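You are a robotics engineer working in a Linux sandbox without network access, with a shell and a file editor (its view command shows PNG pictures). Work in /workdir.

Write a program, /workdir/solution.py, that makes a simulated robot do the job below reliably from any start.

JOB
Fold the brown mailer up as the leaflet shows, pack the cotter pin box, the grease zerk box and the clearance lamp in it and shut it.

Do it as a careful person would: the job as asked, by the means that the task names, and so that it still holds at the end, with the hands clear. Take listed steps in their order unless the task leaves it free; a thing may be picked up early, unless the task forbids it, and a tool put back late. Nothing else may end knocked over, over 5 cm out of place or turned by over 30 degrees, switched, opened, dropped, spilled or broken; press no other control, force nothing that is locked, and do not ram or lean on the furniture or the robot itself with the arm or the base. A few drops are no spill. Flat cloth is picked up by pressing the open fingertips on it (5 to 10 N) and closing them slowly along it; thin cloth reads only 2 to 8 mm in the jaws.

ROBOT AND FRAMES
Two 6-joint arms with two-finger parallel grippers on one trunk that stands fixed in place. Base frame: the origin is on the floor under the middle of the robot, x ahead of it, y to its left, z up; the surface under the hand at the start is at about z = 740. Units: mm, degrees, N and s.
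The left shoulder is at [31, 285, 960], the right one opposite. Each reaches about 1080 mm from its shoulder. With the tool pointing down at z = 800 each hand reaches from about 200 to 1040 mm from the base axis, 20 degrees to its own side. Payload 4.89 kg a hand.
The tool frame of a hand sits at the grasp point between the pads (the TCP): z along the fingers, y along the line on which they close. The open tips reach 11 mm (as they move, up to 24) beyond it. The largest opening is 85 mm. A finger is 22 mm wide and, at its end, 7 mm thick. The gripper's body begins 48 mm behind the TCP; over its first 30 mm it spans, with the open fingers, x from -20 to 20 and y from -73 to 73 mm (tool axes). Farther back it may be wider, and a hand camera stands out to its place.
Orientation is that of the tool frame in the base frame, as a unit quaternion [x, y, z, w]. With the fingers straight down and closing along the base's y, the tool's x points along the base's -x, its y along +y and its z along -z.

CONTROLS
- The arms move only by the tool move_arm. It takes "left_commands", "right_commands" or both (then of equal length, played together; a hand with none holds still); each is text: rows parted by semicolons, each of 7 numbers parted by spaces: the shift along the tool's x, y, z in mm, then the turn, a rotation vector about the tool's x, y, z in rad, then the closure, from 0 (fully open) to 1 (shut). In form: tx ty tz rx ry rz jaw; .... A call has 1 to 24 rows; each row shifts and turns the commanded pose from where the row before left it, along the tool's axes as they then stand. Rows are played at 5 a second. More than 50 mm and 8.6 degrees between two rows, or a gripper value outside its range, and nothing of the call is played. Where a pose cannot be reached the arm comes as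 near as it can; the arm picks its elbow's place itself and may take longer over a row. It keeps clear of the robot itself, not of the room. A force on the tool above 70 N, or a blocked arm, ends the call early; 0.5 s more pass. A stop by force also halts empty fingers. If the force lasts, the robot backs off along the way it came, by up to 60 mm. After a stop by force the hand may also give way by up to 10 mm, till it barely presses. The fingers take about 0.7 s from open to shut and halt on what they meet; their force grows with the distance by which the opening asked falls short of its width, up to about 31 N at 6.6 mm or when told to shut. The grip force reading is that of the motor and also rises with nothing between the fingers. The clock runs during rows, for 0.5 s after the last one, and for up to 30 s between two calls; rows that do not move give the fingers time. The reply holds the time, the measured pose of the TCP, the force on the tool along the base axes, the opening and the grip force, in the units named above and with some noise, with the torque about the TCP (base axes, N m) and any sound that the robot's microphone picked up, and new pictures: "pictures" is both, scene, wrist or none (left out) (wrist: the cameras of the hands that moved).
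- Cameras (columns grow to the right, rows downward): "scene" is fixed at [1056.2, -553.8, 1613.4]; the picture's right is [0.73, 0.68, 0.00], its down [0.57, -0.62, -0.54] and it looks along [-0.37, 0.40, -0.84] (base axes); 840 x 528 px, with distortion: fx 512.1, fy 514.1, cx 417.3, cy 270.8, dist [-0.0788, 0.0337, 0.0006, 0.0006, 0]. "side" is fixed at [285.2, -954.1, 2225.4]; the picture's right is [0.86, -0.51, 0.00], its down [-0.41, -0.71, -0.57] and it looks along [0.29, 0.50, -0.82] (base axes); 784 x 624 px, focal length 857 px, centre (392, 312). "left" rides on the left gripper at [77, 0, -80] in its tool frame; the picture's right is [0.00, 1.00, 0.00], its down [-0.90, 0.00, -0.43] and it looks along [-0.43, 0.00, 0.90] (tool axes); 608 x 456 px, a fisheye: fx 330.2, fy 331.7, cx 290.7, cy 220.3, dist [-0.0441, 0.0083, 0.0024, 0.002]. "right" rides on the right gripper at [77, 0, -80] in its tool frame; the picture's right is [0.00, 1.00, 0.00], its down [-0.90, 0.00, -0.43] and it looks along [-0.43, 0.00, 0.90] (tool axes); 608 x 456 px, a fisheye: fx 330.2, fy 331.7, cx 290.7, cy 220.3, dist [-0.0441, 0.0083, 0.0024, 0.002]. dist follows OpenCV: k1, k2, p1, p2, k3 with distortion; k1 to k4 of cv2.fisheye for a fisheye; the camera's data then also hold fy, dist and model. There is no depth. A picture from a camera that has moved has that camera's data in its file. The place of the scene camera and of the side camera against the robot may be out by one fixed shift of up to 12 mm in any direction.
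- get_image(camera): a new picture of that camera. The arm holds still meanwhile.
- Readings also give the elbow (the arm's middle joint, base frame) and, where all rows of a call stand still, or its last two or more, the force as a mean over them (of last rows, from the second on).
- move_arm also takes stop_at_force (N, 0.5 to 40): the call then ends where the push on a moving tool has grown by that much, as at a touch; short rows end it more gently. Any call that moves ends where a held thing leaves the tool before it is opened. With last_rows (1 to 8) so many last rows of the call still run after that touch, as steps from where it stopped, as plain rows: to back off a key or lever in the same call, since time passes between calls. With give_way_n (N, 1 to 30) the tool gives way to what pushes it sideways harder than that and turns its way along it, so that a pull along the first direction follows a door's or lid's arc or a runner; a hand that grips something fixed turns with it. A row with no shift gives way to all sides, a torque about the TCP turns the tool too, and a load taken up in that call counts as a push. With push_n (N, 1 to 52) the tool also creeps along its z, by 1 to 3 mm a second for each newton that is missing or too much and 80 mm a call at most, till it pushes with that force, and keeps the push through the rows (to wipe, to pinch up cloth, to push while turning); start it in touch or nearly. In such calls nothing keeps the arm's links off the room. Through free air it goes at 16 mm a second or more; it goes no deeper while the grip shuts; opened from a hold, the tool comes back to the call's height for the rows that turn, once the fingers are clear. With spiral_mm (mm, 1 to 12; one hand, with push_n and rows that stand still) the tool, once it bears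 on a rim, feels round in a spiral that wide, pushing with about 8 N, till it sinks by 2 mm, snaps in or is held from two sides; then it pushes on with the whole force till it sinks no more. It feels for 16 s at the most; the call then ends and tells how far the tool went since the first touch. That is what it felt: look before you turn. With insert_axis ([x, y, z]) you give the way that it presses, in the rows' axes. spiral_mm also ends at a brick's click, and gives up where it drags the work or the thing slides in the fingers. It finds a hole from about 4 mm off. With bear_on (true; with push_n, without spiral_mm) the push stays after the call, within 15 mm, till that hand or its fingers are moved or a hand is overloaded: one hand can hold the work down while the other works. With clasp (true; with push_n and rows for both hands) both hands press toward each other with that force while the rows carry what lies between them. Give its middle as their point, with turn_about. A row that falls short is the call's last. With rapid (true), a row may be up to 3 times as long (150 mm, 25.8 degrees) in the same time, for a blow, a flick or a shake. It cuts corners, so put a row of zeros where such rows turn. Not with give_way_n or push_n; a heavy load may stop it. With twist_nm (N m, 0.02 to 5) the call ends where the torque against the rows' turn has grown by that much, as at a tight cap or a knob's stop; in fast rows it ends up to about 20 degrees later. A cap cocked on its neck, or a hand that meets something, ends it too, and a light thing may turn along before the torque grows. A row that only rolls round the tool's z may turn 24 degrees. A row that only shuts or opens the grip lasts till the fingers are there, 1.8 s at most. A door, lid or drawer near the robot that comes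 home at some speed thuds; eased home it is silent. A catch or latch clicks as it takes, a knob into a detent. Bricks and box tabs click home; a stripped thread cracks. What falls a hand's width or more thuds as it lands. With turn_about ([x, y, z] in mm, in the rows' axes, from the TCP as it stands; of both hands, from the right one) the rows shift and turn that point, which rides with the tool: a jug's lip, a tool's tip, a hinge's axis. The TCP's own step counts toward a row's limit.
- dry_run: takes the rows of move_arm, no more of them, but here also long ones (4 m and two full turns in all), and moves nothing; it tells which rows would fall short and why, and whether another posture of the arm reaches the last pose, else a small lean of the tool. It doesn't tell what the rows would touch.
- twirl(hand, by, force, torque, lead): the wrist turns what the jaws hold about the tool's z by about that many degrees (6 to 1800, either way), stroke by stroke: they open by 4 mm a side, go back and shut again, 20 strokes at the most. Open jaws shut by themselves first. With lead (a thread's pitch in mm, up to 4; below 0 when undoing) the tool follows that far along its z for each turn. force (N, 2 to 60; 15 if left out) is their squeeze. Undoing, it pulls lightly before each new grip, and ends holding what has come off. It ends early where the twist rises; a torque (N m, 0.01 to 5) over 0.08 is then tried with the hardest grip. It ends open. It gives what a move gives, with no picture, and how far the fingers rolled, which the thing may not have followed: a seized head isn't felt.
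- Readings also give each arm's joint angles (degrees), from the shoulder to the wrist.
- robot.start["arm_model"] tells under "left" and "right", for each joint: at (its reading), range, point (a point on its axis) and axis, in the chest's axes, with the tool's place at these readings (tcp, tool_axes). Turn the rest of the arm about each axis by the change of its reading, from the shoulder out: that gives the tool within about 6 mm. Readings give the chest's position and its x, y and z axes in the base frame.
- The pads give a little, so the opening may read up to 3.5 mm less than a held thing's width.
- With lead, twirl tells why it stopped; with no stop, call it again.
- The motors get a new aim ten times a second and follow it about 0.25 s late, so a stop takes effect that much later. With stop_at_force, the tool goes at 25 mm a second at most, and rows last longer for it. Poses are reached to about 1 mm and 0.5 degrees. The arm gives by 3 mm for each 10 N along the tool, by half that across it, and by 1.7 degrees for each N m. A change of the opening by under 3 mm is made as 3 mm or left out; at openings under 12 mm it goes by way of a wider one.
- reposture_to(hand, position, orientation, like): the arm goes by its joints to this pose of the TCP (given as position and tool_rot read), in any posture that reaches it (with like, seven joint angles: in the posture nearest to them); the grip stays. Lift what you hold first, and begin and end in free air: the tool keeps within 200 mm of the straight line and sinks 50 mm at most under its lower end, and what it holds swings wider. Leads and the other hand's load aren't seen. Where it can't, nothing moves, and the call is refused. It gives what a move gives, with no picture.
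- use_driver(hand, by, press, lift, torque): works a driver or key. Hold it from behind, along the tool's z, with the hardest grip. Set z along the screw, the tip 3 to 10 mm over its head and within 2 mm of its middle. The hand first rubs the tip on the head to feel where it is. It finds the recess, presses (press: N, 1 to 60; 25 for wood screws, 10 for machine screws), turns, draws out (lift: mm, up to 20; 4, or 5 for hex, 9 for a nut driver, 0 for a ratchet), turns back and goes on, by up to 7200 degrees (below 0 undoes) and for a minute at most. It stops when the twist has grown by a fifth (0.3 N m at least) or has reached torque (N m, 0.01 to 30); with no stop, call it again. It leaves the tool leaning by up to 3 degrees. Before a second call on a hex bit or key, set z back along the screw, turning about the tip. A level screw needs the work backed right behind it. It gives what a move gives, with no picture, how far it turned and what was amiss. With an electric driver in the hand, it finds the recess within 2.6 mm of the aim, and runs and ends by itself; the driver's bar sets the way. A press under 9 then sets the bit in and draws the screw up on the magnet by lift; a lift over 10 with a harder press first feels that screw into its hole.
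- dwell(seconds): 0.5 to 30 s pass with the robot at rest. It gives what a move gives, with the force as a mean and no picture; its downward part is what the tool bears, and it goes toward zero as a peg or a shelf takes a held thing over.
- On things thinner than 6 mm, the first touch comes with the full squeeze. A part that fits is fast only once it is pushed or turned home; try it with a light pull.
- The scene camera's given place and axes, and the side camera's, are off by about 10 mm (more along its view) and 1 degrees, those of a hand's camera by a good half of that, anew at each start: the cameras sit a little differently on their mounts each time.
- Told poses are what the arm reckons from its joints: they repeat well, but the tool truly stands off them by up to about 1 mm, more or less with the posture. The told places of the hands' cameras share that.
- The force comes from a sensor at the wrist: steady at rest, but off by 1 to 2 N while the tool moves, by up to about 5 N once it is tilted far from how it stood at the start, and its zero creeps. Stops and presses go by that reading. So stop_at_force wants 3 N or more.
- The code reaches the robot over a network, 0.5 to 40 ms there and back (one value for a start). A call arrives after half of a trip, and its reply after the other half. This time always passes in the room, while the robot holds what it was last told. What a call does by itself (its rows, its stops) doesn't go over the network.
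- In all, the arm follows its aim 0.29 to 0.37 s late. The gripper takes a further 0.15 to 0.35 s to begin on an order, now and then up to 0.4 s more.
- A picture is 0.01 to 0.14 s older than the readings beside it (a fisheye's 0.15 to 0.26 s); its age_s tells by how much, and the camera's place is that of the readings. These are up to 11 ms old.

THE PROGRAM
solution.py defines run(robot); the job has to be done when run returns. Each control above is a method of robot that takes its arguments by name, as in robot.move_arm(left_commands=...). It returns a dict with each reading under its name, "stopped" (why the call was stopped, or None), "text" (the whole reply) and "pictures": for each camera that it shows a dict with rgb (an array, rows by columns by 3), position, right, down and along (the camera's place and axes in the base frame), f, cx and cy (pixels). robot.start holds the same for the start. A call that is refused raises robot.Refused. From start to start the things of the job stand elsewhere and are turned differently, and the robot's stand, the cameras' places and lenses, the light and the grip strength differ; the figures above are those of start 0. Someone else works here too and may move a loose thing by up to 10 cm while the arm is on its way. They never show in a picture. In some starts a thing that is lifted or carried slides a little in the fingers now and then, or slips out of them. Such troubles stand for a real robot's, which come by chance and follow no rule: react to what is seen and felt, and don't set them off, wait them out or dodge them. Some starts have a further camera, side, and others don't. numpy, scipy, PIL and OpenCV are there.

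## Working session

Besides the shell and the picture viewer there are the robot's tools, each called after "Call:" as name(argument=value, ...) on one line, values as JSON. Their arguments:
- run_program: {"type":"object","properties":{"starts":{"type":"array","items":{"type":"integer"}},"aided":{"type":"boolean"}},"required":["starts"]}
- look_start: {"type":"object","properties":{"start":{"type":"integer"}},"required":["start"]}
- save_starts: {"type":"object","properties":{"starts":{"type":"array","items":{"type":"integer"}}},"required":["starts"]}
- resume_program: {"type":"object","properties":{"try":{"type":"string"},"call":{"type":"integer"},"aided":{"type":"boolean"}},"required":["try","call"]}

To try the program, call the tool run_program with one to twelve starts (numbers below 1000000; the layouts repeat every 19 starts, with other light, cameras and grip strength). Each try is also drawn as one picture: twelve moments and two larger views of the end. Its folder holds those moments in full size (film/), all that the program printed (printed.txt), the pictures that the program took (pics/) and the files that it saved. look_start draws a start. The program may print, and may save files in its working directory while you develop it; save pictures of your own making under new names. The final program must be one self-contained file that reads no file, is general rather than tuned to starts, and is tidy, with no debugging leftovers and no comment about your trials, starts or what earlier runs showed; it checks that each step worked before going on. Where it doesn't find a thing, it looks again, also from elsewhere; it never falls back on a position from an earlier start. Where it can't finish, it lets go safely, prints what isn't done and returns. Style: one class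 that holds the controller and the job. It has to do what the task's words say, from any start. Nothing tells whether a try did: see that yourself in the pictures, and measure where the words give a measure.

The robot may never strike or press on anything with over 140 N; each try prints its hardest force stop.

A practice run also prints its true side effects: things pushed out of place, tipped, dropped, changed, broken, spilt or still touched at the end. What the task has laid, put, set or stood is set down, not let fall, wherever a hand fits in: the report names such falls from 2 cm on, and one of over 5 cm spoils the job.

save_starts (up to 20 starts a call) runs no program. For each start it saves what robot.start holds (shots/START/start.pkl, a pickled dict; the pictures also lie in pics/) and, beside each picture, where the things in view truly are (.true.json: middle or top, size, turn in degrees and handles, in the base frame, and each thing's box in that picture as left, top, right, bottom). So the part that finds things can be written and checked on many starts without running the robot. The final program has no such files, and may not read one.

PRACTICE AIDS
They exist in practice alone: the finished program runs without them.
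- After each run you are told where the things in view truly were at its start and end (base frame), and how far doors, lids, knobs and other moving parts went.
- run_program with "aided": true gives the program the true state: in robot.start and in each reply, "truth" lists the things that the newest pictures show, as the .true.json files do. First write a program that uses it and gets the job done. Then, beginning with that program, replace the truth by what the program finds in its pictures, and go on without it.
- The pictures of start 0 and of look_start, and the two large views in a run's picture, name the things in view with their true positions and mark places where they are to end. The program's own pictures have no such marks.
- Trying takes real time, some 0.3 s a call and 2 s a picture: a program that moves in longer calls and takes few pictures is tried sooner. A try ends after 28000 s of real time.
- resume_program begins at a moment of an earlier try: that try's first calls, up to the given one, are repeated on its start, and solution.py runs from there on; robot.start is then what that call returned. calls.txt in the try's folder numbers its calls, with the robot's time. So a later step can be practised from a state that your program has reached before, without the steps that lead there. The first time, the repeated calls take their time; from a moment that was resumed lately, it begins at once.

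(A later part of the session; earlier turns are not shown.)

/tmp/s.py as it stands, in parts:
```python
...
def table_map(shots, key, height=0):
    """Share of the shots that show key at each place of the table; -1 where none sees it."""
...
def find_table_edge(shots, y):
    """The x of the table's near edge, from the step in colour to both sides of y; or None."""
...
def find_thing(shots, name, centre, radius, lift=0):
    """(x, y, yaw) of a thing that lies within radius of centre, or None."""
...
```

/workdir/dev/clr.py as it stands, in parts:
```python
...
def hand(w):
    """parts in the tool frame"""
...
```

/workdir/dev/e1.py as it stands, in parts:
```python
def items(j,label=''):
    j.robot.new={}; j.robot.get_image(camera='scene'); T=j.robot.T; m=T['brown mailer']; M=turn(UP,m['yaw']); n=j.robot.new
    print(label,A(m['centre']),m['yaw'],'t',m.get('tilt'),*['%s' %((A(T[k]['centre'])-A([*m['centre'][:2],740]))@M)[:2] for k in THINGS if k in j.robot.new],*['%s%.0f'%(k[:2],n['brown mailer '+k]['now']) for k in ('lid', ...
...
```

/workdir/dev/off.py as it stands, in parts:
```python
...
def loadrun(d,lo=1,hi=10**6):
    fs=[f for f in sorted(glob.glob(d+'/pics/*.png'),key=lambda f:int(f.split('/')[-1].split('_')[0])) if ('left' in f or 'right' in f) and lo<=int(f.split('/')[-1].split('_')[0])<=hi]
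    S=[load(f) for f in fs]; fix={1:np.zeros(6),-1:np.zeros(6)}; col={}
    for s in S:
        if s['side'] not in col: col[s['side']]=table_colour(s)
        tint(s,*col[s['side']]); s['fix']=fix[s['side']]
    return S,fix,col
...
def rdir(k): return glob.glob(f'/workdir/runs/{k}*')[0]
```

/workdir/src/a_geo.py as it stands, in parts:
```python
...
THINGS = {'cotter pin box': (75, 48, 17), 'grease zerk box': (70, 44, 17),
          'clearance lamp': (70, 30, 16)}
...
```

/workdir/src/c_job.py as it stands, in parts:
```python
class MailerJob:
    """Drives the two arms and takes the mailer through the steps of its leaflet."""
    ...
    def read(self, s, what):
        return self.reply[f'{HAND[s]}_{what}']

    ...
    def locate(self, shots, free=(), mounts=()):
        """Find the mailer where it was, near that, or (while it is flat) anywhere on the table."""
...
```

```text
truly, at the start (base frame, mm): brown mailer middle [676.0, -34.0, 741.0], turned -58.0 degrees; cotter pin box middle [632.0, 419.0, 748.0], turned 43.0 degrees; brown mailer inside top [679.0, -32.0, 743.0], turned -58.0 degrees; grease zerk box middle [666.0, 318.0, 748.0], turned -17.0 degrees; clearance lamp middle [771.0, -334.0, 748.0], turned -173.0 degrees; brown mailer left inner wall middle [562.0, 148.0, 741.0], turned to 0.0 degrees (shut 90.0, open 0.0); brown mailer left wall top middle [583.0, 115.0, 741.0], turned to 0.0 degrees (shut 90.0, open 0.0); brown mailer front wall middle [597.0, -83.0, 741.0], turned to -0.0 degrees (shut 90.0, open 0.0); brown mailer left back ear middle [690.0, 117.0, 741.0], turned to 0.0 degrees (shut 90.0, open 0.0); brown mailer left outer wall middle [604.0, 81.0, 741.0], turned to -0.0 degrees (shut 90.0, open 0.0); brown mailer left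 lid wing middle [771.0, 160.0, 741.0], turned to 0.0 degrees (shut 90.0, open 0.0); brown mailer right front ear middle [661.0, -184.0, 741.0], turned to -0.0 degrees (shut 90.0, open 0.0); brown mailer left front ear middle [534.0, 20.0, 741.0], turned to -0.0 degrees (shut 90.0, open 0.0); brown mailer right outer wall middle [747.0, -148.0, 741.0], turned to -0.0 degrees (shut 90.0, open 0.0); brown mailer right wall top middle [768.0, -182.0, 741.0], turned to 0.0 degrees (shut 90.0, open 0.0); brown mailer right inner wall middle [789.0, -215.0, 741.0], turned to 0.0 degrees (shut 90.0, open 0.0)
truly, at the end (base frame, mm): brown mailer middle [625.0, -18.0, 741.0], turned -87.0 degrees; cotter pin box middle [627.0, 34.0, 751.0], turned 2.0 degrees; brown mailer inside top [629.0, -18.0, 743.0], turned -87.0 degrees; grease zerk box middle [632.0, -68.0, 751.0], turned 5.0 degrees; clearance lamp middle [627.0, -23.0, 751.0], turned -177.0 degrees; brown mailer left wall top middle [619.0, 77.0, 814.0], turned to 93.3 degrees (shut 90.0, open 0.0); brown mailer right wall top middle [630.0, -113.0, 814.0], turned to 93.0 degrees (shut 90.0, open 0.0); brown mailer left front ear middle [587.0, 75.0, 777.0], turned to 89.5 degrees (shut 90.0, open 0.0); brown mailer left outer wall middle [619.0, 80.0, 778.0], turned to 89.6 degrees (shut 90.0, open 0.0); brown mailer right front ear middle [599.0, -115.0, 777.0], turned to 89.5 degrees (shut 90.0, open 0.0); brown mailer right outer wall middle [630.0, -116.0, 778.0], turned to 89.6 degrees (shut 90.0, open 0.0); brown mailer left inner wall middle [619.0, 73.0, 778.0], turned to 86.2 degrees (shut 90.0, open 0.0); brown mailer left lid wing middle [621.0, 69.0, 785.0], turned to 90.9 degrees (shut 90.0, open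 0.0); brown mailer right inner wall middle [630.0, -109.0, 778.0], turned to 86.4 degrees (shut 90.0, open 0.0); brown mailer right lid wing middle [632.0, -104.0, 785.0], turned to 90.5 degrees (shut 90.0, open 0.0); brown mailer left back ear middle [649.0, 79.0, 776.0], turned to 89.5 degrees (shut 90.0, open 0.0)
truly, parts that move: brown mailer left inner wall turns from 90 (shut) to 0 (open) degrees: 0 at the start, 0 to 105.5 on the way, 86.2 at the end; brown mailer left wall top turns from 90 (shut) to 0 (open) degrees: 0 at the start, -0.6 to 99.3 on the way, 93.3 at the end; brown mailer front wall turns from 90 (shut) to 0 (open) degrees: -0 at the start, -4.6 to 144.4 on the way, 89.3 at the end; brown mailer left back ear turns from 90 (shut) to 0 (open) degrees: 0 at the start, -36 to 157.3 on the way, 89.5 at the end; brown mailer left outer wall turns from 90 (shut) to 0 (open) degrees: -0 at the start, -0.1 to 90.4 on the way, 89.6 at the end; brown mailer left lid wing turns from 90 (shut) to 0 (open) degrees: 0 at the start, 0 to 159.2 on the way, 90.9 at the end; brown mailer right front ear turns from 90 (shut) to 0 (open) degrees: -0 at the start, -17.7 to 154.5 on the way, 89.5 at the end; brown mailer left front ear turns from 90 (shut) to 0 (open) degrees: -0 at the start, -17.7 to 155.1 on the way, 89.5 at the end
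The mailer is folded, packed and shut.
```

```bash
cd /workdir; ls runs/055_start24/pics runs/055_start25/pics | grep png | tr '\n' ' '; cat runs/055_start25/calls.txt | tr '\n' ';'; cat dev/off.py; cat dev/mont.py
```

```text
000_left.png 000_right.png 000_scene.png 000_side.png 003_right.png 004_left.png 008_right.png 009_left.png 012_right.png 013_left.png 000_left.png 000_right.png 000_scene.png 000_side.png 003_right.png 004_left.png 009_left.png 014_left.png 023_right.png 024_left.png 029_left.png 034_left.png 046_right.png 047_left.png 050_right.png 051_left.png 055_right.png 056_left.png 1 3.0 s move_arm;2 4.0 s dwell;3 4.0 s get_image;4 4.0 s get_image;5 6.9 s move_arm;6 9.5 s move_arm;7 10.5 s dwell;8 10.5 s get_image;9 11.6 s move_arm;10 14.0 s move_arm;11 15.0 s dwell;12 15.0 s get_image;13 16.8 s move_arm;14 18.6 s move_arm;15 20.3 s move_arm;16 21.5 s move_arm;17 25.2 s move_arm;18 26.2 s dwell;19 26.2 s get_image;20 26.3 s get_image;21 28.5 s move_arm;22 32.0 s move_arm;23 33.0 s dwell;24 33.0 s get_image;25 34.0 s move_arm;26 36.4 s move_arm;27 37.4 s dwell;28 37.4 s get_image;29 38.3 s move_arm;30 40.1 s move_arm;31 41.3 s move_arm;32 44.1 s move_arm;33 45.8 s move_arm;34 46.6 s move_arm;35 47.8 s move_arm;36 50.6 s move_arm;37 51.6 s dwell;38 51.6 s get_image;39 51.7 s get_image;40 53.8 s move_arm;41 54.8 s dwell;42 54.8 s get_image;43 54.8 s get_image;44 58.4 s move_arm;45 59.4 s dwell;46 59.4 s get_image;47 59.5 s get_image;48 61.2 s dwell;49 62.8 s move_arm;50 63.8 s dwell;51 66.3 s move_arm;import sys,glob,json,time
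exec(open('/workdir/src/a_geo.py').read()+open('/workdir/src/b_vis.py').read())
np.set_printoptions(precision=2,suppress=True,linewidth=200)
def load(f):
    p=json.load(open(f[:-4]+'.json')); p['rgb']=cv2.imread(f)[...,::-1]; s=make_shot(p); s['side']=1 if 'right' in f.split('/')[-1] else -1; s['rgb']=p['rgb']; s['file']=f; return s
def loadrun(d,lo=1,hi=10**6):
    fs=[f for f in sorted(glob.glob(d+'/pics/*.png'),key=lambda f:int(f.split('/')[-1].split('_')[0])) if ('left' in f or 'right' in f) and lo<=int(f.split('/')[-1].split('_')[0])<=hi]
    S=[load(f) for f in fs]; fix={1:np.zeros(6),-1:np.zeros(6)}; col={}
    for s in S:
        if s['side'] not in col: col[s['side']]=table_colour(s)
        tint(s,*col[s['side']]); s['fix']=fix[s['side']]
    return S,fix,col
def overlay(s,solids,z=2):
    im=cv2.resize(np.ascontiguousarray(s['rgb'][...,::-1]),None,fx=z,fy=z,interpolation=cv2.INTER_CUBIC)
    m=silhouette(s,solids,z); im[(m>0)&(cv2.erode(m,np.ones((3,3)))==0)]=(0,0,255); return im
DEBUG=0
import pickle
def picmap(d,n0=0):
    ns=[int(l.split()[0]) for l in open(d+'/calls.txt') if 'get_image' in l]
    fs=sorted([f for f in glob.glob(d+'/pics/*.png') if not f.split('/')[-1].startswith('000')],key=lambda f:int(f.split('/')[-1].split('_')[0]))
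    return dict(zip(ns[-len(fs):],fs))
def fits(d):
    out=[]; f=open(d+'/fits.pkl','rb')
    try:
        while True: out.append(pickle.load(f))
    except EOFError: return out
def getshot(d,n,F=None):
    F=F or fits(d); r=([x for x in F if x['pics'][-1][0]<=n] or F)[-1]
    s=load(picmap(d)[n]); tint(s,*r['colour'][s['side']]); s['fix']=r['mount'][s['side']].copy(); return s
def rdir(k): return glob.glob(f'/workdir/runs/{k}*')[0]
import sys,cv2,numpy as np
def mont(files,out='/workdir/v/a.png',cols=2,h=456):
    ims=[]
    for f in files:
        crop=None
        if '@' in f: f,c=f.split('@'); crop=[int(x) for x in c.split(',')]
        im=cv2.imread(f)
        if crop: im=im[crop[1]:crop[3],crop[0]:crop[2]]
        im=cv2.resize(im,(int(im.shape[1]*h/im.shape[0]),h),interpolation=cv2.INTER_CUBIC); cv2.putText(im,f.split('/')[-1],(5,14),0,.5,(0,0,255),1); ims.append(im)
    rows=[np.hstack(ims[i:i+cols]) for i in range(0,len(ims),cols)]; W=max(r.shape[1] for r in rows)
    cv2.imwrite(out,np.vstack([np.pad(r,((0,0),(0,W-r.shape[1]),(0,0))) for r in rows]))
if __name__=='__main__': mont(sys.argv[3:],cols=int(sys.argv[1]),h=int(sys.argv[2]))
```

View /workdir/runs/055_start25/film.png

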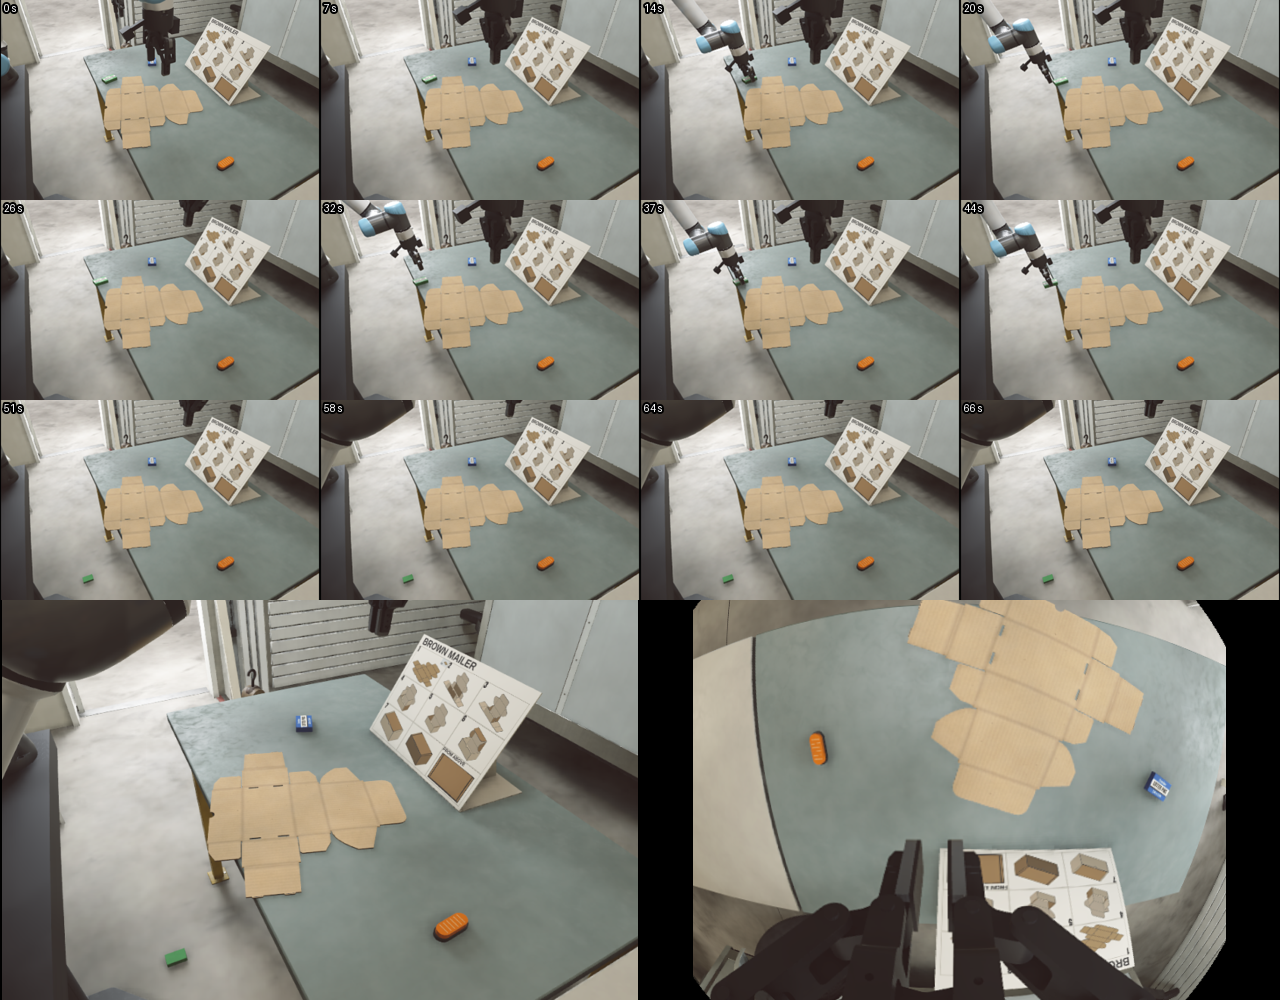

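```bash
cd /workdir/dev; cat > sv.py <<'P'
from off import *
src=open('/workdir/src/c_job.py').read(); exec(src)
def job0():
    j=MailerJob.__new__(MailerJob); j.pose=None; j.folds={}; j.mount={1:np.zeros(6),-1:np.zeros(6)}; j.colour={}; return j
if __name__=='__main__':
  for run in sys.argv[1:]:
    d=rdir(run); S,fix,col=loadrun(d,1,13 if '24' in run else 4); j=job0(); j.mount=fix
    print(run,col)
    ims=[]
    for i in range(0,len(S),2):
        sh=S[i:i+2]; ok=j.locate(sh,mounts=(1,-1)); print(ok,j.pose,find_table_edge(sh,0),{n:find_thing(sh,n,(750,0),720) for n in THINGS})
        m=np.dstack([table_map(sh,'bare'),table_map(sh,'seen'),table_map(sh,'card')]); ims.append(np.hstack([cv2.resize(np.ascontiguousarray(s['rgb'][...,::-1]),(400,300)) for s in sh]+[cv2.resize((np.clip(m,0,1)*255).astype(np.uint8)[::-1,::-1],(480,300))]))
    cv2.imwrite('/workdir/v/%s.png'%run[-2:],np.vstack(ims))
P
python3 sv.py 055_start24 055_start25; python3 -c "
import cv2,numpy as np
cv2.imwrite('/workdir/v/a.png',np.vstack([cv2.imread('/workdir/v/24.png'),cv2.imread('/workdir/v/25.png')]))"
```

```text
055_start24 {1: (array([-0.05, -0.03], dtype=float32), np.float32(160.60172)), -1: (array([-0.04, -0.03], dtype=float32), np.float32(247.98032))}
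False None 539.5925224688705 {'cotter pin box': array([681.82, 419.58, -32.46]), 'grease zerk box': array([945.51, 332.03, -30.72]), 'clearance lamp': array([ 773.76, -249.74,  -29.75])}
False None 538.5948378171471 {'cotter pin box': array([679.86, 419.1 , -33.34]), 'grease zerk box': array([953.91, 332.78, -39.27]), 'clearance lamp': array([ 776.74, -247.54,  -29.63])}
False None 541.9516231812627 {'cotter pin box': array([684.87, 403.5 , -36.83]), 'grease zerk box': array([951.53, 319.48, -38.4 ]), 'clearance lamp': array([ 773.31, -254.66,  -30.8 ])}
055_start25 {1: (array([-0.06, -0.01], dtype=float32), np.float32(162.73755)), -1: (array([-0.11, -0.03], dtype=float32), np.float32(156.26721))}
True [ 605.72    7.92 -108.39] 496.2662641891651 {'cotter pin box': array([848.23, 340.87,  66.5 ]), 'grease zerk box': array([566.21, 263.12,  14.62]), 'clearance lamp': array([ 770.63, -431.91,    3.56])}
```

View /workdir/v/a.png

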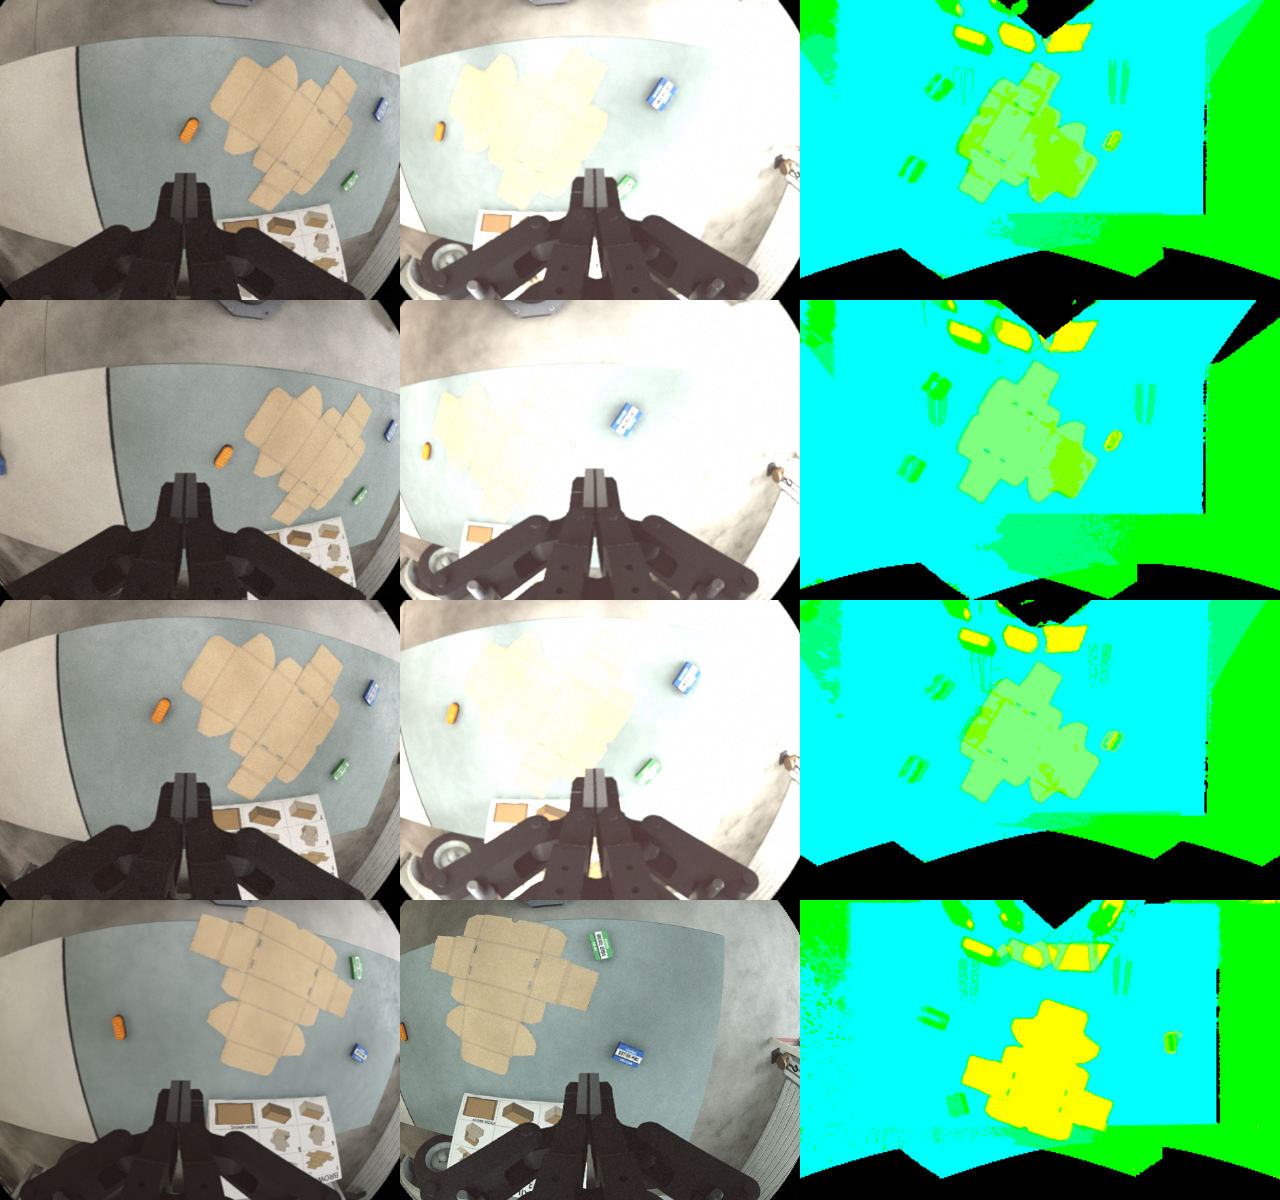

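```bash
cd /workdir; ls shots | tr '\n' ' '; cat runs/055_start24/pics/003_right.json; echo; python3 dev/mont.py 4 240 runs/055_start24/pics/000_*.png
```

```text
0 1 10 11 12 13 14 15 16 17 18 2 3 4 5 6 7 8 9 {"position": [619.1, -240.8, 1275.2], "right": [-0.0, 1.0, 0.0], "down": [0.9365, 0.0, 0.3505], "along": [0.3505, 0.0001, -0.9365], "f": 330.2, "cx": 290.7, "cy": 220.3, "fy": 331.7, "dist": [-0.0441, 0.0083, 0.0024, 0.002], "model": "fisheye", "age_s": 0.17}
```

View /workdir/v/a.png

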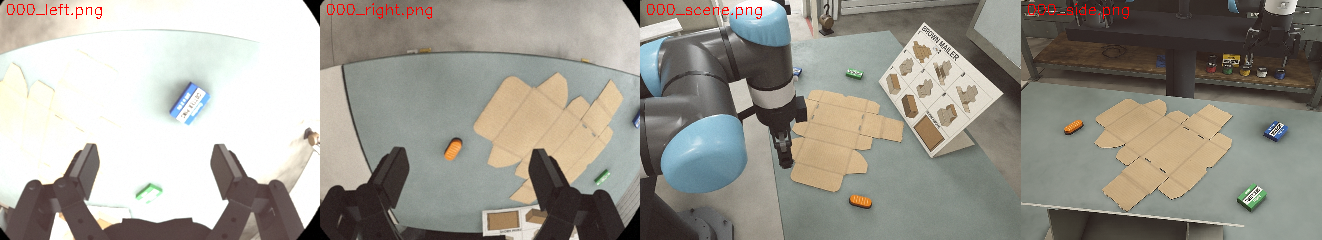

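Call:
save_starts(starts=[100,101,102,103,104,105,106,107,108,109,110,111,112,113,114,115,116,117,118,119])

```text
shots/100: start.pkl, pics/000_scene.true.json, pics/000_right.true.json, pics/000_left.true.json, pics/000_side.true.json
shots/101: start.pkl, pics/000_scene.true.json, pics/000_right.true.json, pics/000_left.true.json, pics/000_side.true.json
shots/102: start.pkl, pics/000_scene.true.json, pics/000_right.true.json, pics/000_left.true.json, pics/000_side.true.json
shots/103: start.pkl, pics/000_scene.true.json, pics/000_right.true.json, pics/000_left.true.json, pics/000_side.true.json
shots/104: start.pkl, pics/000_scene.true.json, pics/000_right.true.json, pics/000_left.true.json, pics/000_side.true.json
shots/105: start.pkl, pics/000_scene.true.json, pics/000_right.true.json, pics/000_left.true.json, pics/000_side.true.json
shots/106: start.pkl, pics/000_scene.true.json, pics/000_right.true.json, pics/000_left.true.json, pics/000_side.true.json
shots/107: start.pkl, pics/000_scene.true.json, pics/000_right.true.json, pics/000_left.true.json, pics/000_side.true.json
shots/108: start.pkl, pics/000_scene.true.json, pics/000_right.true.json, pics/000_left.true.json, pics/000_side.true.json
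shots/109: start.pkl, pics/000_scene.true.json, pics/000_right.true.json, pics/000_left.true.json, pics/000_side.true.json
shots/110: start.pkl, pics/000_scene.true.json, pics/000_right.true.json, pics/000_left.true.json, pics/000_side.true.json
shots/111: start.pkl, pics/000_scene.true.json, pics/000_right.true.json, pics/000_left.true.json, pics/000_side.true.json
shots/112: start.pkl, pics/000_scene.true.json, pics/000_right.true.json, pics/000_left.true.json, pics/000_side.true.json
shots/113: start.pkl, pics/000_scene.true.json, pics/000_right.true.json, pics/000_left.true.json, pics/000_side.true.json
shots/114: start.pkl, pics/000_scene.true.json, pics/000_right.true.json, pics/000_left.true.json, pics/000_side.true.json
shots/115: start.pkl, pics/000_scene.true.json, pics/000_right.true.json, pics/000_left.true.json, pics/000_side.true.json
shots/116: start.pkl, pics/000_scene.true.json, pics/000_right.true.json, pics/000_left.true.json, pics/000_side.true.json
shots/117: start.pkl, pics/000_scene.true.json, pics/000_right.true.json, pics/000_left.true.json, pics/000_side.true.json
shots/118: start.pkl, pics/000_scene.true.json, pics/000_right.true.json, pics/000_left.true.json, pics/000_side.true.json
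shots/119: start.pkl, pics/000_scene.true.json, pics/000_right.true.json, pics/000_left.true.json, pics/000_side.true.json
```

Call:
save_starts(starts=[120,121,122,123,124,125,126,127,128,129,130,131,132,133,134,135,136,137,138,139])

```text
shots/120: start.pkl, pics/000_scene.true.json, pics/000_right.true.json, pics/000_left.true.json, pics/000_side.true.json
shots/121: start.pkl, pics/000_scene.true.json, pics/000_right.true.json, pics/000_left.true.json, pics/000_side.true.json
shots/122: start.pkl, pics/000_scene.true.json, pics/000_right.true.json, pics/000_left.true.json, pics/000_side.true.json
shots/123: start.pkl, pics/000_scene.true.json, pics/000_right.true.json, pics/000_left.true.json, pics/000_side.true.json
shots/124: start.pkl, pics/000_scene.true.json, pics/000_right.true.json, pics/000_left.true.json, pics/000_side.true.json
shots/125: start.pkl, pics/000_scene.true.json, pics/000_right.true.json, pics/000_left.true.json, pics/000_side.true.json
shots/126: start.pkl, pics/000_scene.true.json, pics/000_right.true.json, pics/000_left.true.json, pics/000_side.true.json
shots/127: start.pkl, pics/000_scene.true.json, pics/000_right.true.json, pics/000_left.true.json, pics/000_side.true.json
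shots/128: start.pkl, pics/000_scene.true.json, pics/000_right.true.json, pics/000_left.true.json, pics/000_side.true.json
shots/129: start.pkl, pics/000_scene.true.json, pics/000_right.true.json, pics/000_left.true.json, pics/000_side.true.json
shots/130: start.pkl, pics/000_scene.true.json, pics/000_right.true.json, pics/000_left.true.json, pics/000_side.true.json
shots/131: start.pkl, pics/000_scene.true.json, pics/000_right.true.json, pics/000_left.true.json, pics/000_side.true.json
shots/132: start.pkl, pics/000_scene.true.json, pics/000_right.true.json, pics/000_left.true.json, pics/000_side.true.json
shots/133: start.pkl, pics/000_scene.true.json, pics/000_right.true.json, pics/000_left.true.json, pics/000_side.true.json
shots/134: start.pkl, pics/000_scene.true.json, pics/000_right.true.json, pics/000_left.true.json, pics/000_side.true.json
shots/135: start.pkl, pics/000_scene.true.json, pics/000_right.true.json, pics/000_left.true.json, pics/000_side.true.json
shots/136: start.pkl, pics/000_scene.true.json, pics/000_right.true.json, pics/000_left.true.json, pics/000_side.true.json
shots/137: start.pkl, pics/000_scene.true.json, pics/000_right.true.json, pics/000_left.true.json, pics/000_side.true.json
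shots/138: start.pkl, pics/000_scene.true.json, pics/000_right.true.json, pics/000_left.true.json, pics/000_side.true.json
shots/139: start.pkl, pics/000_scene.true.json, pics/000_right.true.json, pics/000_left.true.json, pics/000_side.true.json
```

```bash
cd /workdir; cat > dev/expo.py <<'P'
import glob,cv2,numpy as np,re,sys
D={}
for f in glob.glob('/workdir/shots/*/pics/000_left.png')+glob.glob('/workdir/runs/05[45]*/pics/000_left.png'):
    D[int(re.search(r'(\d+)/pics',f)[1])]=f
rows=[]
for n,f in sorted(D.items()):
    for h in ('left','right'):
        im=cv2.imread(f.replace('left',h)); c=im[40:280,120:490].reshape(-1,3)
        rows.append((np.median(c.max(1)),(c.max(1)>=253).mean(),np.percentile(c.max(1),90),n,h,f.replace('left',h)))
rows.sort()
print(len(rows)); print(' '.join('%d%s:%d/%.2f'%(r[3],r[4][0],r[0],r[1]) for r in rows[:8]+rows[-16:]))
ims=[]
for r in rows[:6]+rows[-10:]:
    im=cv2.resize(cv2.imread(r[5]),(300,225)); cv2.putText(im,'%d%s'%(r[3],r[4][0]),(5,22),0,0.8,(0,0,255),2); ims.append(im)
cv2.imwrite('/workdir/v/a.png',np.vstack([np.hstack(ims[i:i+4]) for i in range(0,16,4)]))
P
python3 dev/expo.py
```

```text
162
26r:129/0.00 105r:130/0.00 35r:130/0.00 124l:135/0.00 37r:138/0.00 7l:140/0.00 117r:140/0.00 28l:141/0.00 127r:182/0.00 127l:183/0.00 18l:184/0.00 29r:185/0.00 130l:185/0.01 116r:186/0.00 123l:188/0.00 132r:189/0.00 3050l:190/0.01 3l:191/0.02 137l:192/0.00 30l:192/0.01 4l:196/0.08 22r:197/0.00 31r:199/0.00 24l:255/0.77
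```

View /workdir/v/a.png

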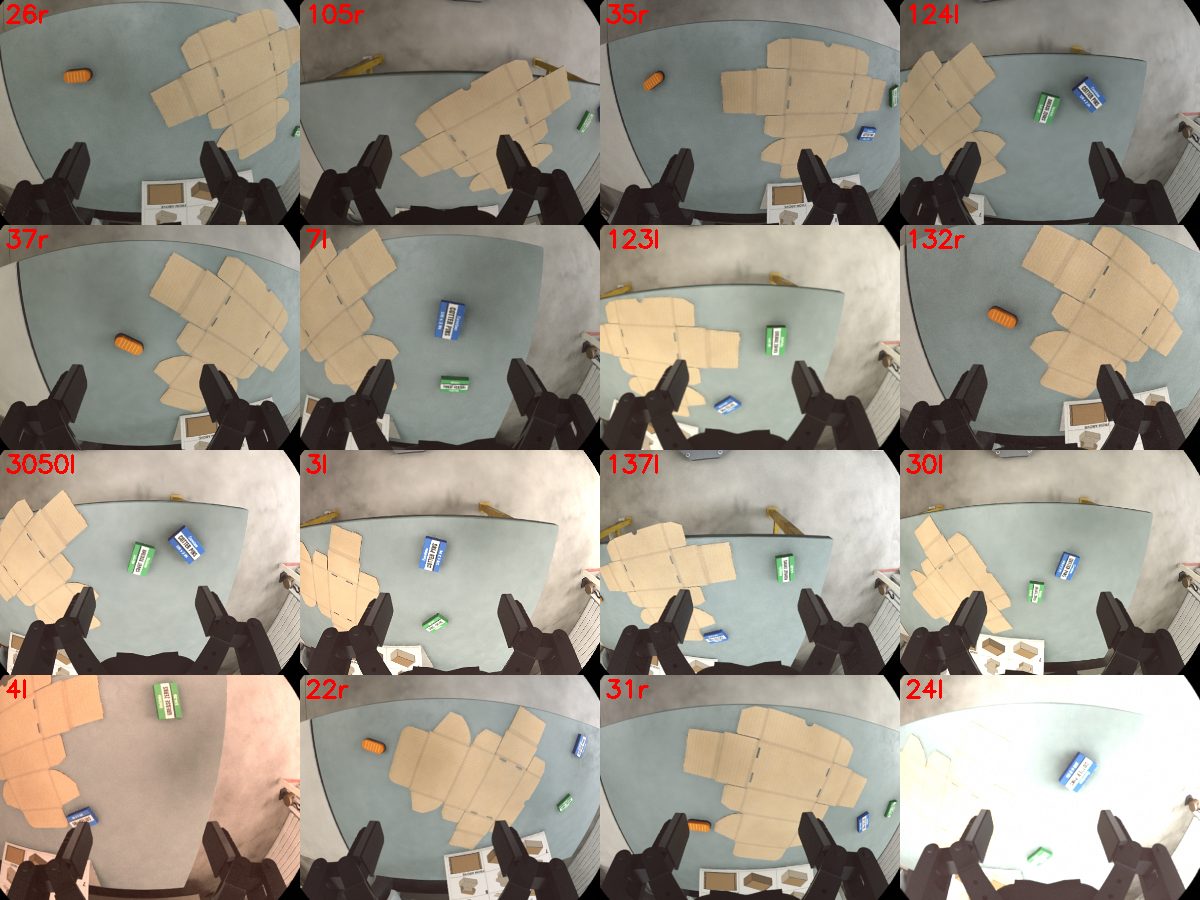

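Call:
save_starts(starts=[140,141,142,143,144,145,146,147,148,149,150,151,152,153,154,155,156,157,158,159])

```text
shots/140: start.pkl, pics/000_scene.true.json, pics/000_right.true.json, pics/000_left.true.json, pics/000_side.true.json
shots/141: start.pkl, pics/000_scene.true.json, pics/000_right.true.json, pics/000_left.true.json, pics/000_side.true.json
shots/142: start.pkl, pics/000_scene.true.json, pics/000_right.true.json, pics/000_left.true.json, pics/000_side.true.json
shots/143: start.pkl, pics/000_scene.true.json, pics/000_right.true.json, pics/000_left.true.json, pics/000_side.true.json
shots/144: start.pkl, pics/000_scene.true.json, pics/000_right.true.json, pics/000_left.true.json, pics/000_side.true.json
shots/145: start.pkl, pics/000_scene.true.json, pics/000_right.true.json, pics/000_left.true.json, pics/000_side.true.json
shots/146: start.pkl, pics/000_scene.true.json, pics/000_right.true.json, pics/000_left.true.json, pics/000_side.true.json
shots/147: start.pkl, pics/000_scene.true.json, pics/000_right.true.json, pics/000_left.true.json, pics/000_side.true.json
shots/148: start.pkl, pics/000_scene.true.json, pics/000_right.true.json, pics/000_left.true.json, pics/000_side.true.json
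shots/149: start.pkl, pics/000_scene.true.json, pics/000_right.true.json, pics/000_left.true.json, pics/000_side.true.json
shots/150: start.pkl, pics/000_scene.true.json, pics/000_right.true.json, pics/000_left.true.json, pics/000_side.true.json
shots/151: start.pkl, pics/000_scene.true.json, pics/000_right.true.json, pics/000_left.true.json, pics/000_side.true.json
shots/152: start.pkl, pics/000_scene.true.json, pics/000_right.true.json, pics/000_left.true.json, pics/000_side.true.json
shots/153: start.pkl, pics/000_scene.true.json, pics/000_right.true.json, pics/000_left.true.json, pics/000_side.true.json
shots/154: start.pkl, pics/000_scene.true.json, pics/000_right.true.json, pics/000_left.true.json, pics/000_side.true.json
shots/155: start.pkl, pics/000_scene.true.json, pics/000_right.true.json, pics/000_left.true.json, pics/000_side.true.json
shots/156: start.pkl, pics/000_scene.true.json, pics/000_right.true.json, pics/000_left.true.json, pics/000_side.true.json
shots/157: start.pkl, pics/000_scene.true.json, pics/000_right.true.json, pics/000_left.true.json, pics/000_side.true.json
shots/158: start.pkl, pics/000_scene.true.json, pics/000_right.true.json, pics/000_left.true.json, pics/000_side.true.json
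shots/159: start.pkl, pics/000_scene.true.json, pics/000_right.true.json, pics/000_left.true.json, pics/000_side.true.json
```

Call:
save_starts(starts=[160,161,162,163,164,165,166,167,168,169,170,171,172,173,174,175,176,177,178,179])

```text
shots/160: start.pkl, pics/000_scene.true.json, pics/000_right.true.json, pics/000_left.true.json, pics/000_side.true.json
shots/161: start.pkl, pics/000_scene.true.json, pics/000_right.true.json, pics/000_left.true.json, pics/000_side.true.json
shots/162: start.pkl, pics/000_scene.true.json, pics/000_right.true.json, pics/000_left.true.json, pics/000_side.true.json
shots/163: start.pkl, pics/000_scene.true.json, pics/000_right.true.json, pics/000_left.true.json, pics/000_side.true.json
shots/164: start.pkl, pics/000_scene.true.json, pics/000_right.true.json, pics/000_left.true.json, pics/000_side.true.json
shots/165: start.pkl, pics/000_scene.true.json, pics/000_right.true.json, pics/000_left.true.json, pics/000_side.true.json
shots/166: start.pkl, pics/000_scene.true.json, pics/000_right.true.json, pics/000_left.true.json, pics/000_side.true.json
shots/167: start.pkl, pics/000_scene.true.json, pics/000_right.true.json, pics/000_left.true.json, pics/000_side.true.json
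shots/168: start.pkl, pics/000_scene.true.json, pics/000_right.true.json, pics/000_left.true.json, pics/000_side.true.json
shots/169: start.pkl, pics/000_scene.true.json, pics/000_right.true.json, pics/000_left.true.json, pics/000_side.true.json
shots/170: start.pkl, pics/000_scene.true.json, pics/000_right.true.json, pics/000_left.true.json, pics/000_side.true.json
shots/171: start.pkl, pics/000_scene.true.json, pics/000_right.true.json, pics/000_left.true.json, pics/000_side.true.json
shots/172: start.pkl, pics/000_scene.true.json, pics/000_right.true.json, pics/000_left.true.json, pics/000_side.true.json
shots/173: start.pkl, pics/000_scene.true.json, pics/000_right.true.json, pics/000_left.true.json, pics/000_side.true.json
shots/174: start.pkl, pics/000_scene.true.json, pics/000_right.true.json, pics/000_left.true.json, pics/000_side.true.json
shots/175: start.pkl, pics/000_scene.true.json, pics/000_right.true.json, pics/000_left.true.json, pics/000_side.true.json
shots/176: start.pkl, pics/000_scene.true.json, pics/000_right.true.json, pics/000_left.true.json, pics/000_side.true.json
shots/177: start.pkl, pics/000_scene.true.json, pics/000_right.true.json, pics/000_left.true.json, pics/000_side.true.json
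shots/178: start.pkl, pics/000_scene.true.json, pics/000_right.true.json, pics/000_left.true.json, pics/000_side.true.json
shots/179: start.pkl, pics/000_scene.true.json, pics/000_right.true.json, pics/000_left.true.json, pics/000_side.true.json
```

Call:
save_starts(starts=[180,181,182,183,184,185,186,187,188,189,190,191,192,193,194,195,196,197,198,199])

```text
shots/180: start.pkl, pics/000_scene.true.json, pics/000_right.true.json, pics/000_left.true.json, pics/000_side.true.json
shots/181: start.pkl, pics/000_scene.true.json, pics/000_right.true.json, pics/000_left.true.json, pics/000_side.true.json
shots/182: start.pkl, pics/000_scene.true.json, pics/000_right.true.json, pics/000_left.true.json, pics/000_side.true.json
shots/183: start.pkl, pics/000_scene.true.json, pics/000_right.true.json, pics/000_left.true.json, pics/000_side.true.json
shots/184: start.pkl, pics/000_scene.true.json, pics/000_right.true.json, pics/000_left.true.json, pics/000_side.true.json
shots/185: start.pkl, pics/000_scene.true.json, pics/000_right.true.json, pics/000_left.true.json, pics/000_side.true.json
shots/186: start.pkl, pics/000_scene.true.json, pics/000_right.true.json, pics/000_left.true.json, pics/000_side.true.json
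shots/187: start.pkl, pics/000_scene.true.json, pics/000_right.true.json, pics/000_left.true.json, pics/000_side.true.json
shots/188: start.pkl, pics/000_scene.true.json, pics/000_right.true.json, pics/000_left.true.json, pics/000_side.true.json
shots/189: start.pkl, pics/000_scene.true.json, pics/000_right.true.json, pics/000_left.true.json, pics/000_side.true.json
shots/190: start.pkl, pics/000_scene.true.json, pics/000_right.true.json, pics/000_left.true.json, pics/000_side.true.json
shots/191: start.pkl, pics/000_scene.true.json, pics/000_right.true.json, pics/000_left.true.json, pics/000_side.true.json
shots/192: start.pkl, pics/000_scene.true.json, pics/000_right.true.json, pics/000_left.true.json, pics/000_side.true.json
shots/193: start.pkl, pics/000_scene.true.json, pics/000_right.true.json, pics/000_left.true.json, pics/000_side.true.json
shots/194: start.pkl, pics/000_scene.true.json, pics/000_right.true.json, pics/000_left.true.json, pics/000_side.true.json
shots/195: start.pkl, pics/000_scene.true.json, pics/000_right.true.json, pics/000_left.true.json, pics/000_side.true.json
shots/196: start.pkl, pics/000_scene.true.json, pics/000_right.true.json, pics/000_left.true.json, pics/000_side.true.json
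shots/197: start.pkl, pics/000_scene.true.json, pics/000_right.true.json, pics/000_left.true.json, pics/000_side.true.json
shots/198: start.pkl, pics/000_scene.true.json, pics/000_right.true.json, pics/000_left.true.json, pics/000_side.true.json
shots/199: start.pkl, pics/000_scene.true.json, pics/000_right.true.json, pics/000_left.true.json, pics/000_side.true.json
```

Call:
save_starts(starts=[200,201,202,203,204,205,206,207,208,209,210,211,212,213,214,215,216,217,218,219])

```text
shots/200: start.pkl, pics/000_scene.true.json, pics/000_right.true.json, pics/000_left.true.json, pics/000_side.true.json
shots/201: start.pkl, pics/000_scene.true.json, pics/000_right.true.json, pics/000_left.true.json, pics/000_side.true.json
shots/202: start.pkl, pics/000_scene.true.json, pics/000_right.true.json, pics/000_left.true.json, pics/000_side.true.json
shots/203: start.pkl, pics/000_scene.true.json, pics/000_right.true.json, pics/000_left.true.json, pics/000_side.true.json
shots/204: start.pkl, pics/000_scene.true.json, pics/000_right.true.json, pics/000_left.true.json, pics/000_side.true.json
shots/205: start.pkl, pics/000_scene.true.json, pics/000_right.true.json, pics/000_left.true.json, pics/000_side.true.json
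shots/206: start.pkl, pics/000_scene.true.json, pics/000_right.true.json, pics/000_left.true.json, pics/000_side.true.json
shots/207: start.pkl, pics/000_scene.true.json, pics/000_right.true.json, pics/000_left.true.json, pics/000_side.true.json
shots/208: start.pkl, pics/000_scene.true.json, pics/000_right.true.json, pics/000_left.true.json, pics/000_side.true.json
shots/209: start.pkl, pics/000_scene.true.json, pics/000_right.true.json, pics/000_left.true.json, pics/000_side.true.json
shots/210: start.pkl, pics/000_scene.true.json, pics/000_right.true.json, pics/000_left.true.json, pics/000_side.true.json
shots/211: start.pkl, pics/000_scene.true.json, pics/000_right.true.json, pics/000_left.true.json, pics/000_side.true.json
shots/212: start.pkl, pics/000_scene.true.json, pics/000_right.true.json, pics/000_left.true.json, pics/000_side.true.json
shots/213: start.pkl, pics/000_scene.true.json, pics/000_right.true.json, pics/000_left.true.json, pics/000_side.true.json
shots/214: start.pkl, pics/000_scene.true.json, pics/000_right.true.json, pics/000_left.true.json, pics/000_side.true.json
shots/215: start.pkl, pics/000_scene.true.json, pics/000_right.true.json, pics/000_left.true.json, pics/000_side.true.json
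shots/216: start.pkl, pics/000_scene.true.json, pics/000_right.true.json, pics/000_left.true.json, pics/000_side.true.json
shots/217: start.pkl, pics/000_scene.true.json, pics/000_right.true.json, pics/000_left.true.json, pics/000_side.true.json
shots/218: start.pkl, pics/000_scene.true.json, pics/000_right.true.json, pics/000_left.true.json, pics/000_side.true.json
shots/219: start.pkl, pics/000_scene.true.json, pics/000_right.true.json, pics/000_left.true.json, pics/000_side.true.json
```

```bash
cd /workdir; cat > dev/expo.py <<'P'
import glob,cv2,numpy as np,re,sys
D={}
for f in glob.glob('/workdir/shots/*/pics/000_left.png')+glob.glob('/workdir/runs/05[45]*/pics/000_left.png'):
    D[int(re.search(r'(\d+)/pics',f)[1])]=f
rows=[];F=[]
for n,f in sorted(D.items()):
    for h in ('left','right','scene','side'):
        g=f.replace('left',h); im=cv2.imread(g)
        if im is None: continue
        c=im[40:280,120:490].reshape(-1,3).astype(float); m=np.log(np.median(c,0)+5) if h in('left','right') else np.log(np.median(im.reshape(-1,3),0)+5)
        gr=cv2.cvtColor(im,6).astype(np.float32); lap=np.abs(cv2.Laplacian(gr,-1)); s=cv2.GaussianBlur(gr,(0,0),1); sharp=np.percentile(np.abs(cv2.Laplacian(s,-1)),99.5)
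        rows.append((n,h,g)); F.append([m.max(),m[2]-m[1],m[0]-m[1],np.log(np.median(lap)+1),np.log(sharp)])
F=np.array(F); hand=np.array([r[1] in('left','right') for r in rows]); Z=F*0
for k in (hand,~hand): Z[k]=(F[k]-np.median(F[k],0))/(1.48*np.median(np.abs(F[k]-np.median(F[k],0)),0)+1e-6)
o=np.argsort(-np.abs(Z).max(1)); o=[i for i in o if hand[i]][:15]+[i for i in o if not hand[i]][:5]
print(hand.sum())
ims=[]
for i in o:
    r=rows[i]; print(r[:2],Z[i].round(1))
    im=cv2.resize(cv2.imread(r[2]),(280,210)); cv2.putText(im,'%d%s'%(r[0],r[1][:2]),(5,22),0,0.8,(0,0,255),2); ims.append(im)
cv2.imwrite('/workdir/v/a.png',np.vstack([np.hstack(ims[i:i+5]) for i in range(0,20,5)]))
P
python3 dev/expo.py
```

```text
322
(185, 'right') [ 0.8  6.1 -3.  -0.9 -1.9]
(132, 'right') [ 1.6  6.1 -3.4  1.2 -0. ]
(4, 'left') [ 2.   5.9 -1.9  0.7 -0.1]
(22, 'right') [ 2.1  5.9 -1.5 -0.9 -0.1]
(144, 'right') [ 1.6  5.7 -2.7 -0.9 -2.5]
(164, 'right') [ 2.1  5.5 -3.9  0.  -1. ]
(24, 'left') [ 4.8  1.2  2.3 -0.9  0.1]
(31, 'right') [ 2.2  4.8 -2.5 -0.9  0.1]
(151, 'right') [ 1.3  4.7 -2.7 -0.9 -0.1]
(128, 'right') [ 1.   4.6 -1.5 -0.9  0.3]
(158, 'right') [ 2.1  4.5 -2.9  0.   0.1]
(175, 'right') [ 0.1  4.1 -2.3 -0.9 -1. ]
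(6, 'right') [ 1.1  4.  -2.3  0.7  1.1]
(145, 'right') [ 2.3  3.4 -1.5 -0.9 -2.1]
(192, 'right') [-2.4  3.4 -2.   0.7 -0.6]
(179, 'scene') [-0.3  5.2 -3.6  0.7 -0.6]
(2, 'side') [ 0.2 -5.   3.4  0.   1. ]
(4, 'scene') [-1.   4.6 -2.7  1.2 -1. ]
(171, 'scene') [ 1.5 -3.7  3.1  0.  -0.9]
(210, 'side') [ 3.5  1.2 -0.3  1.2  3. ]
```

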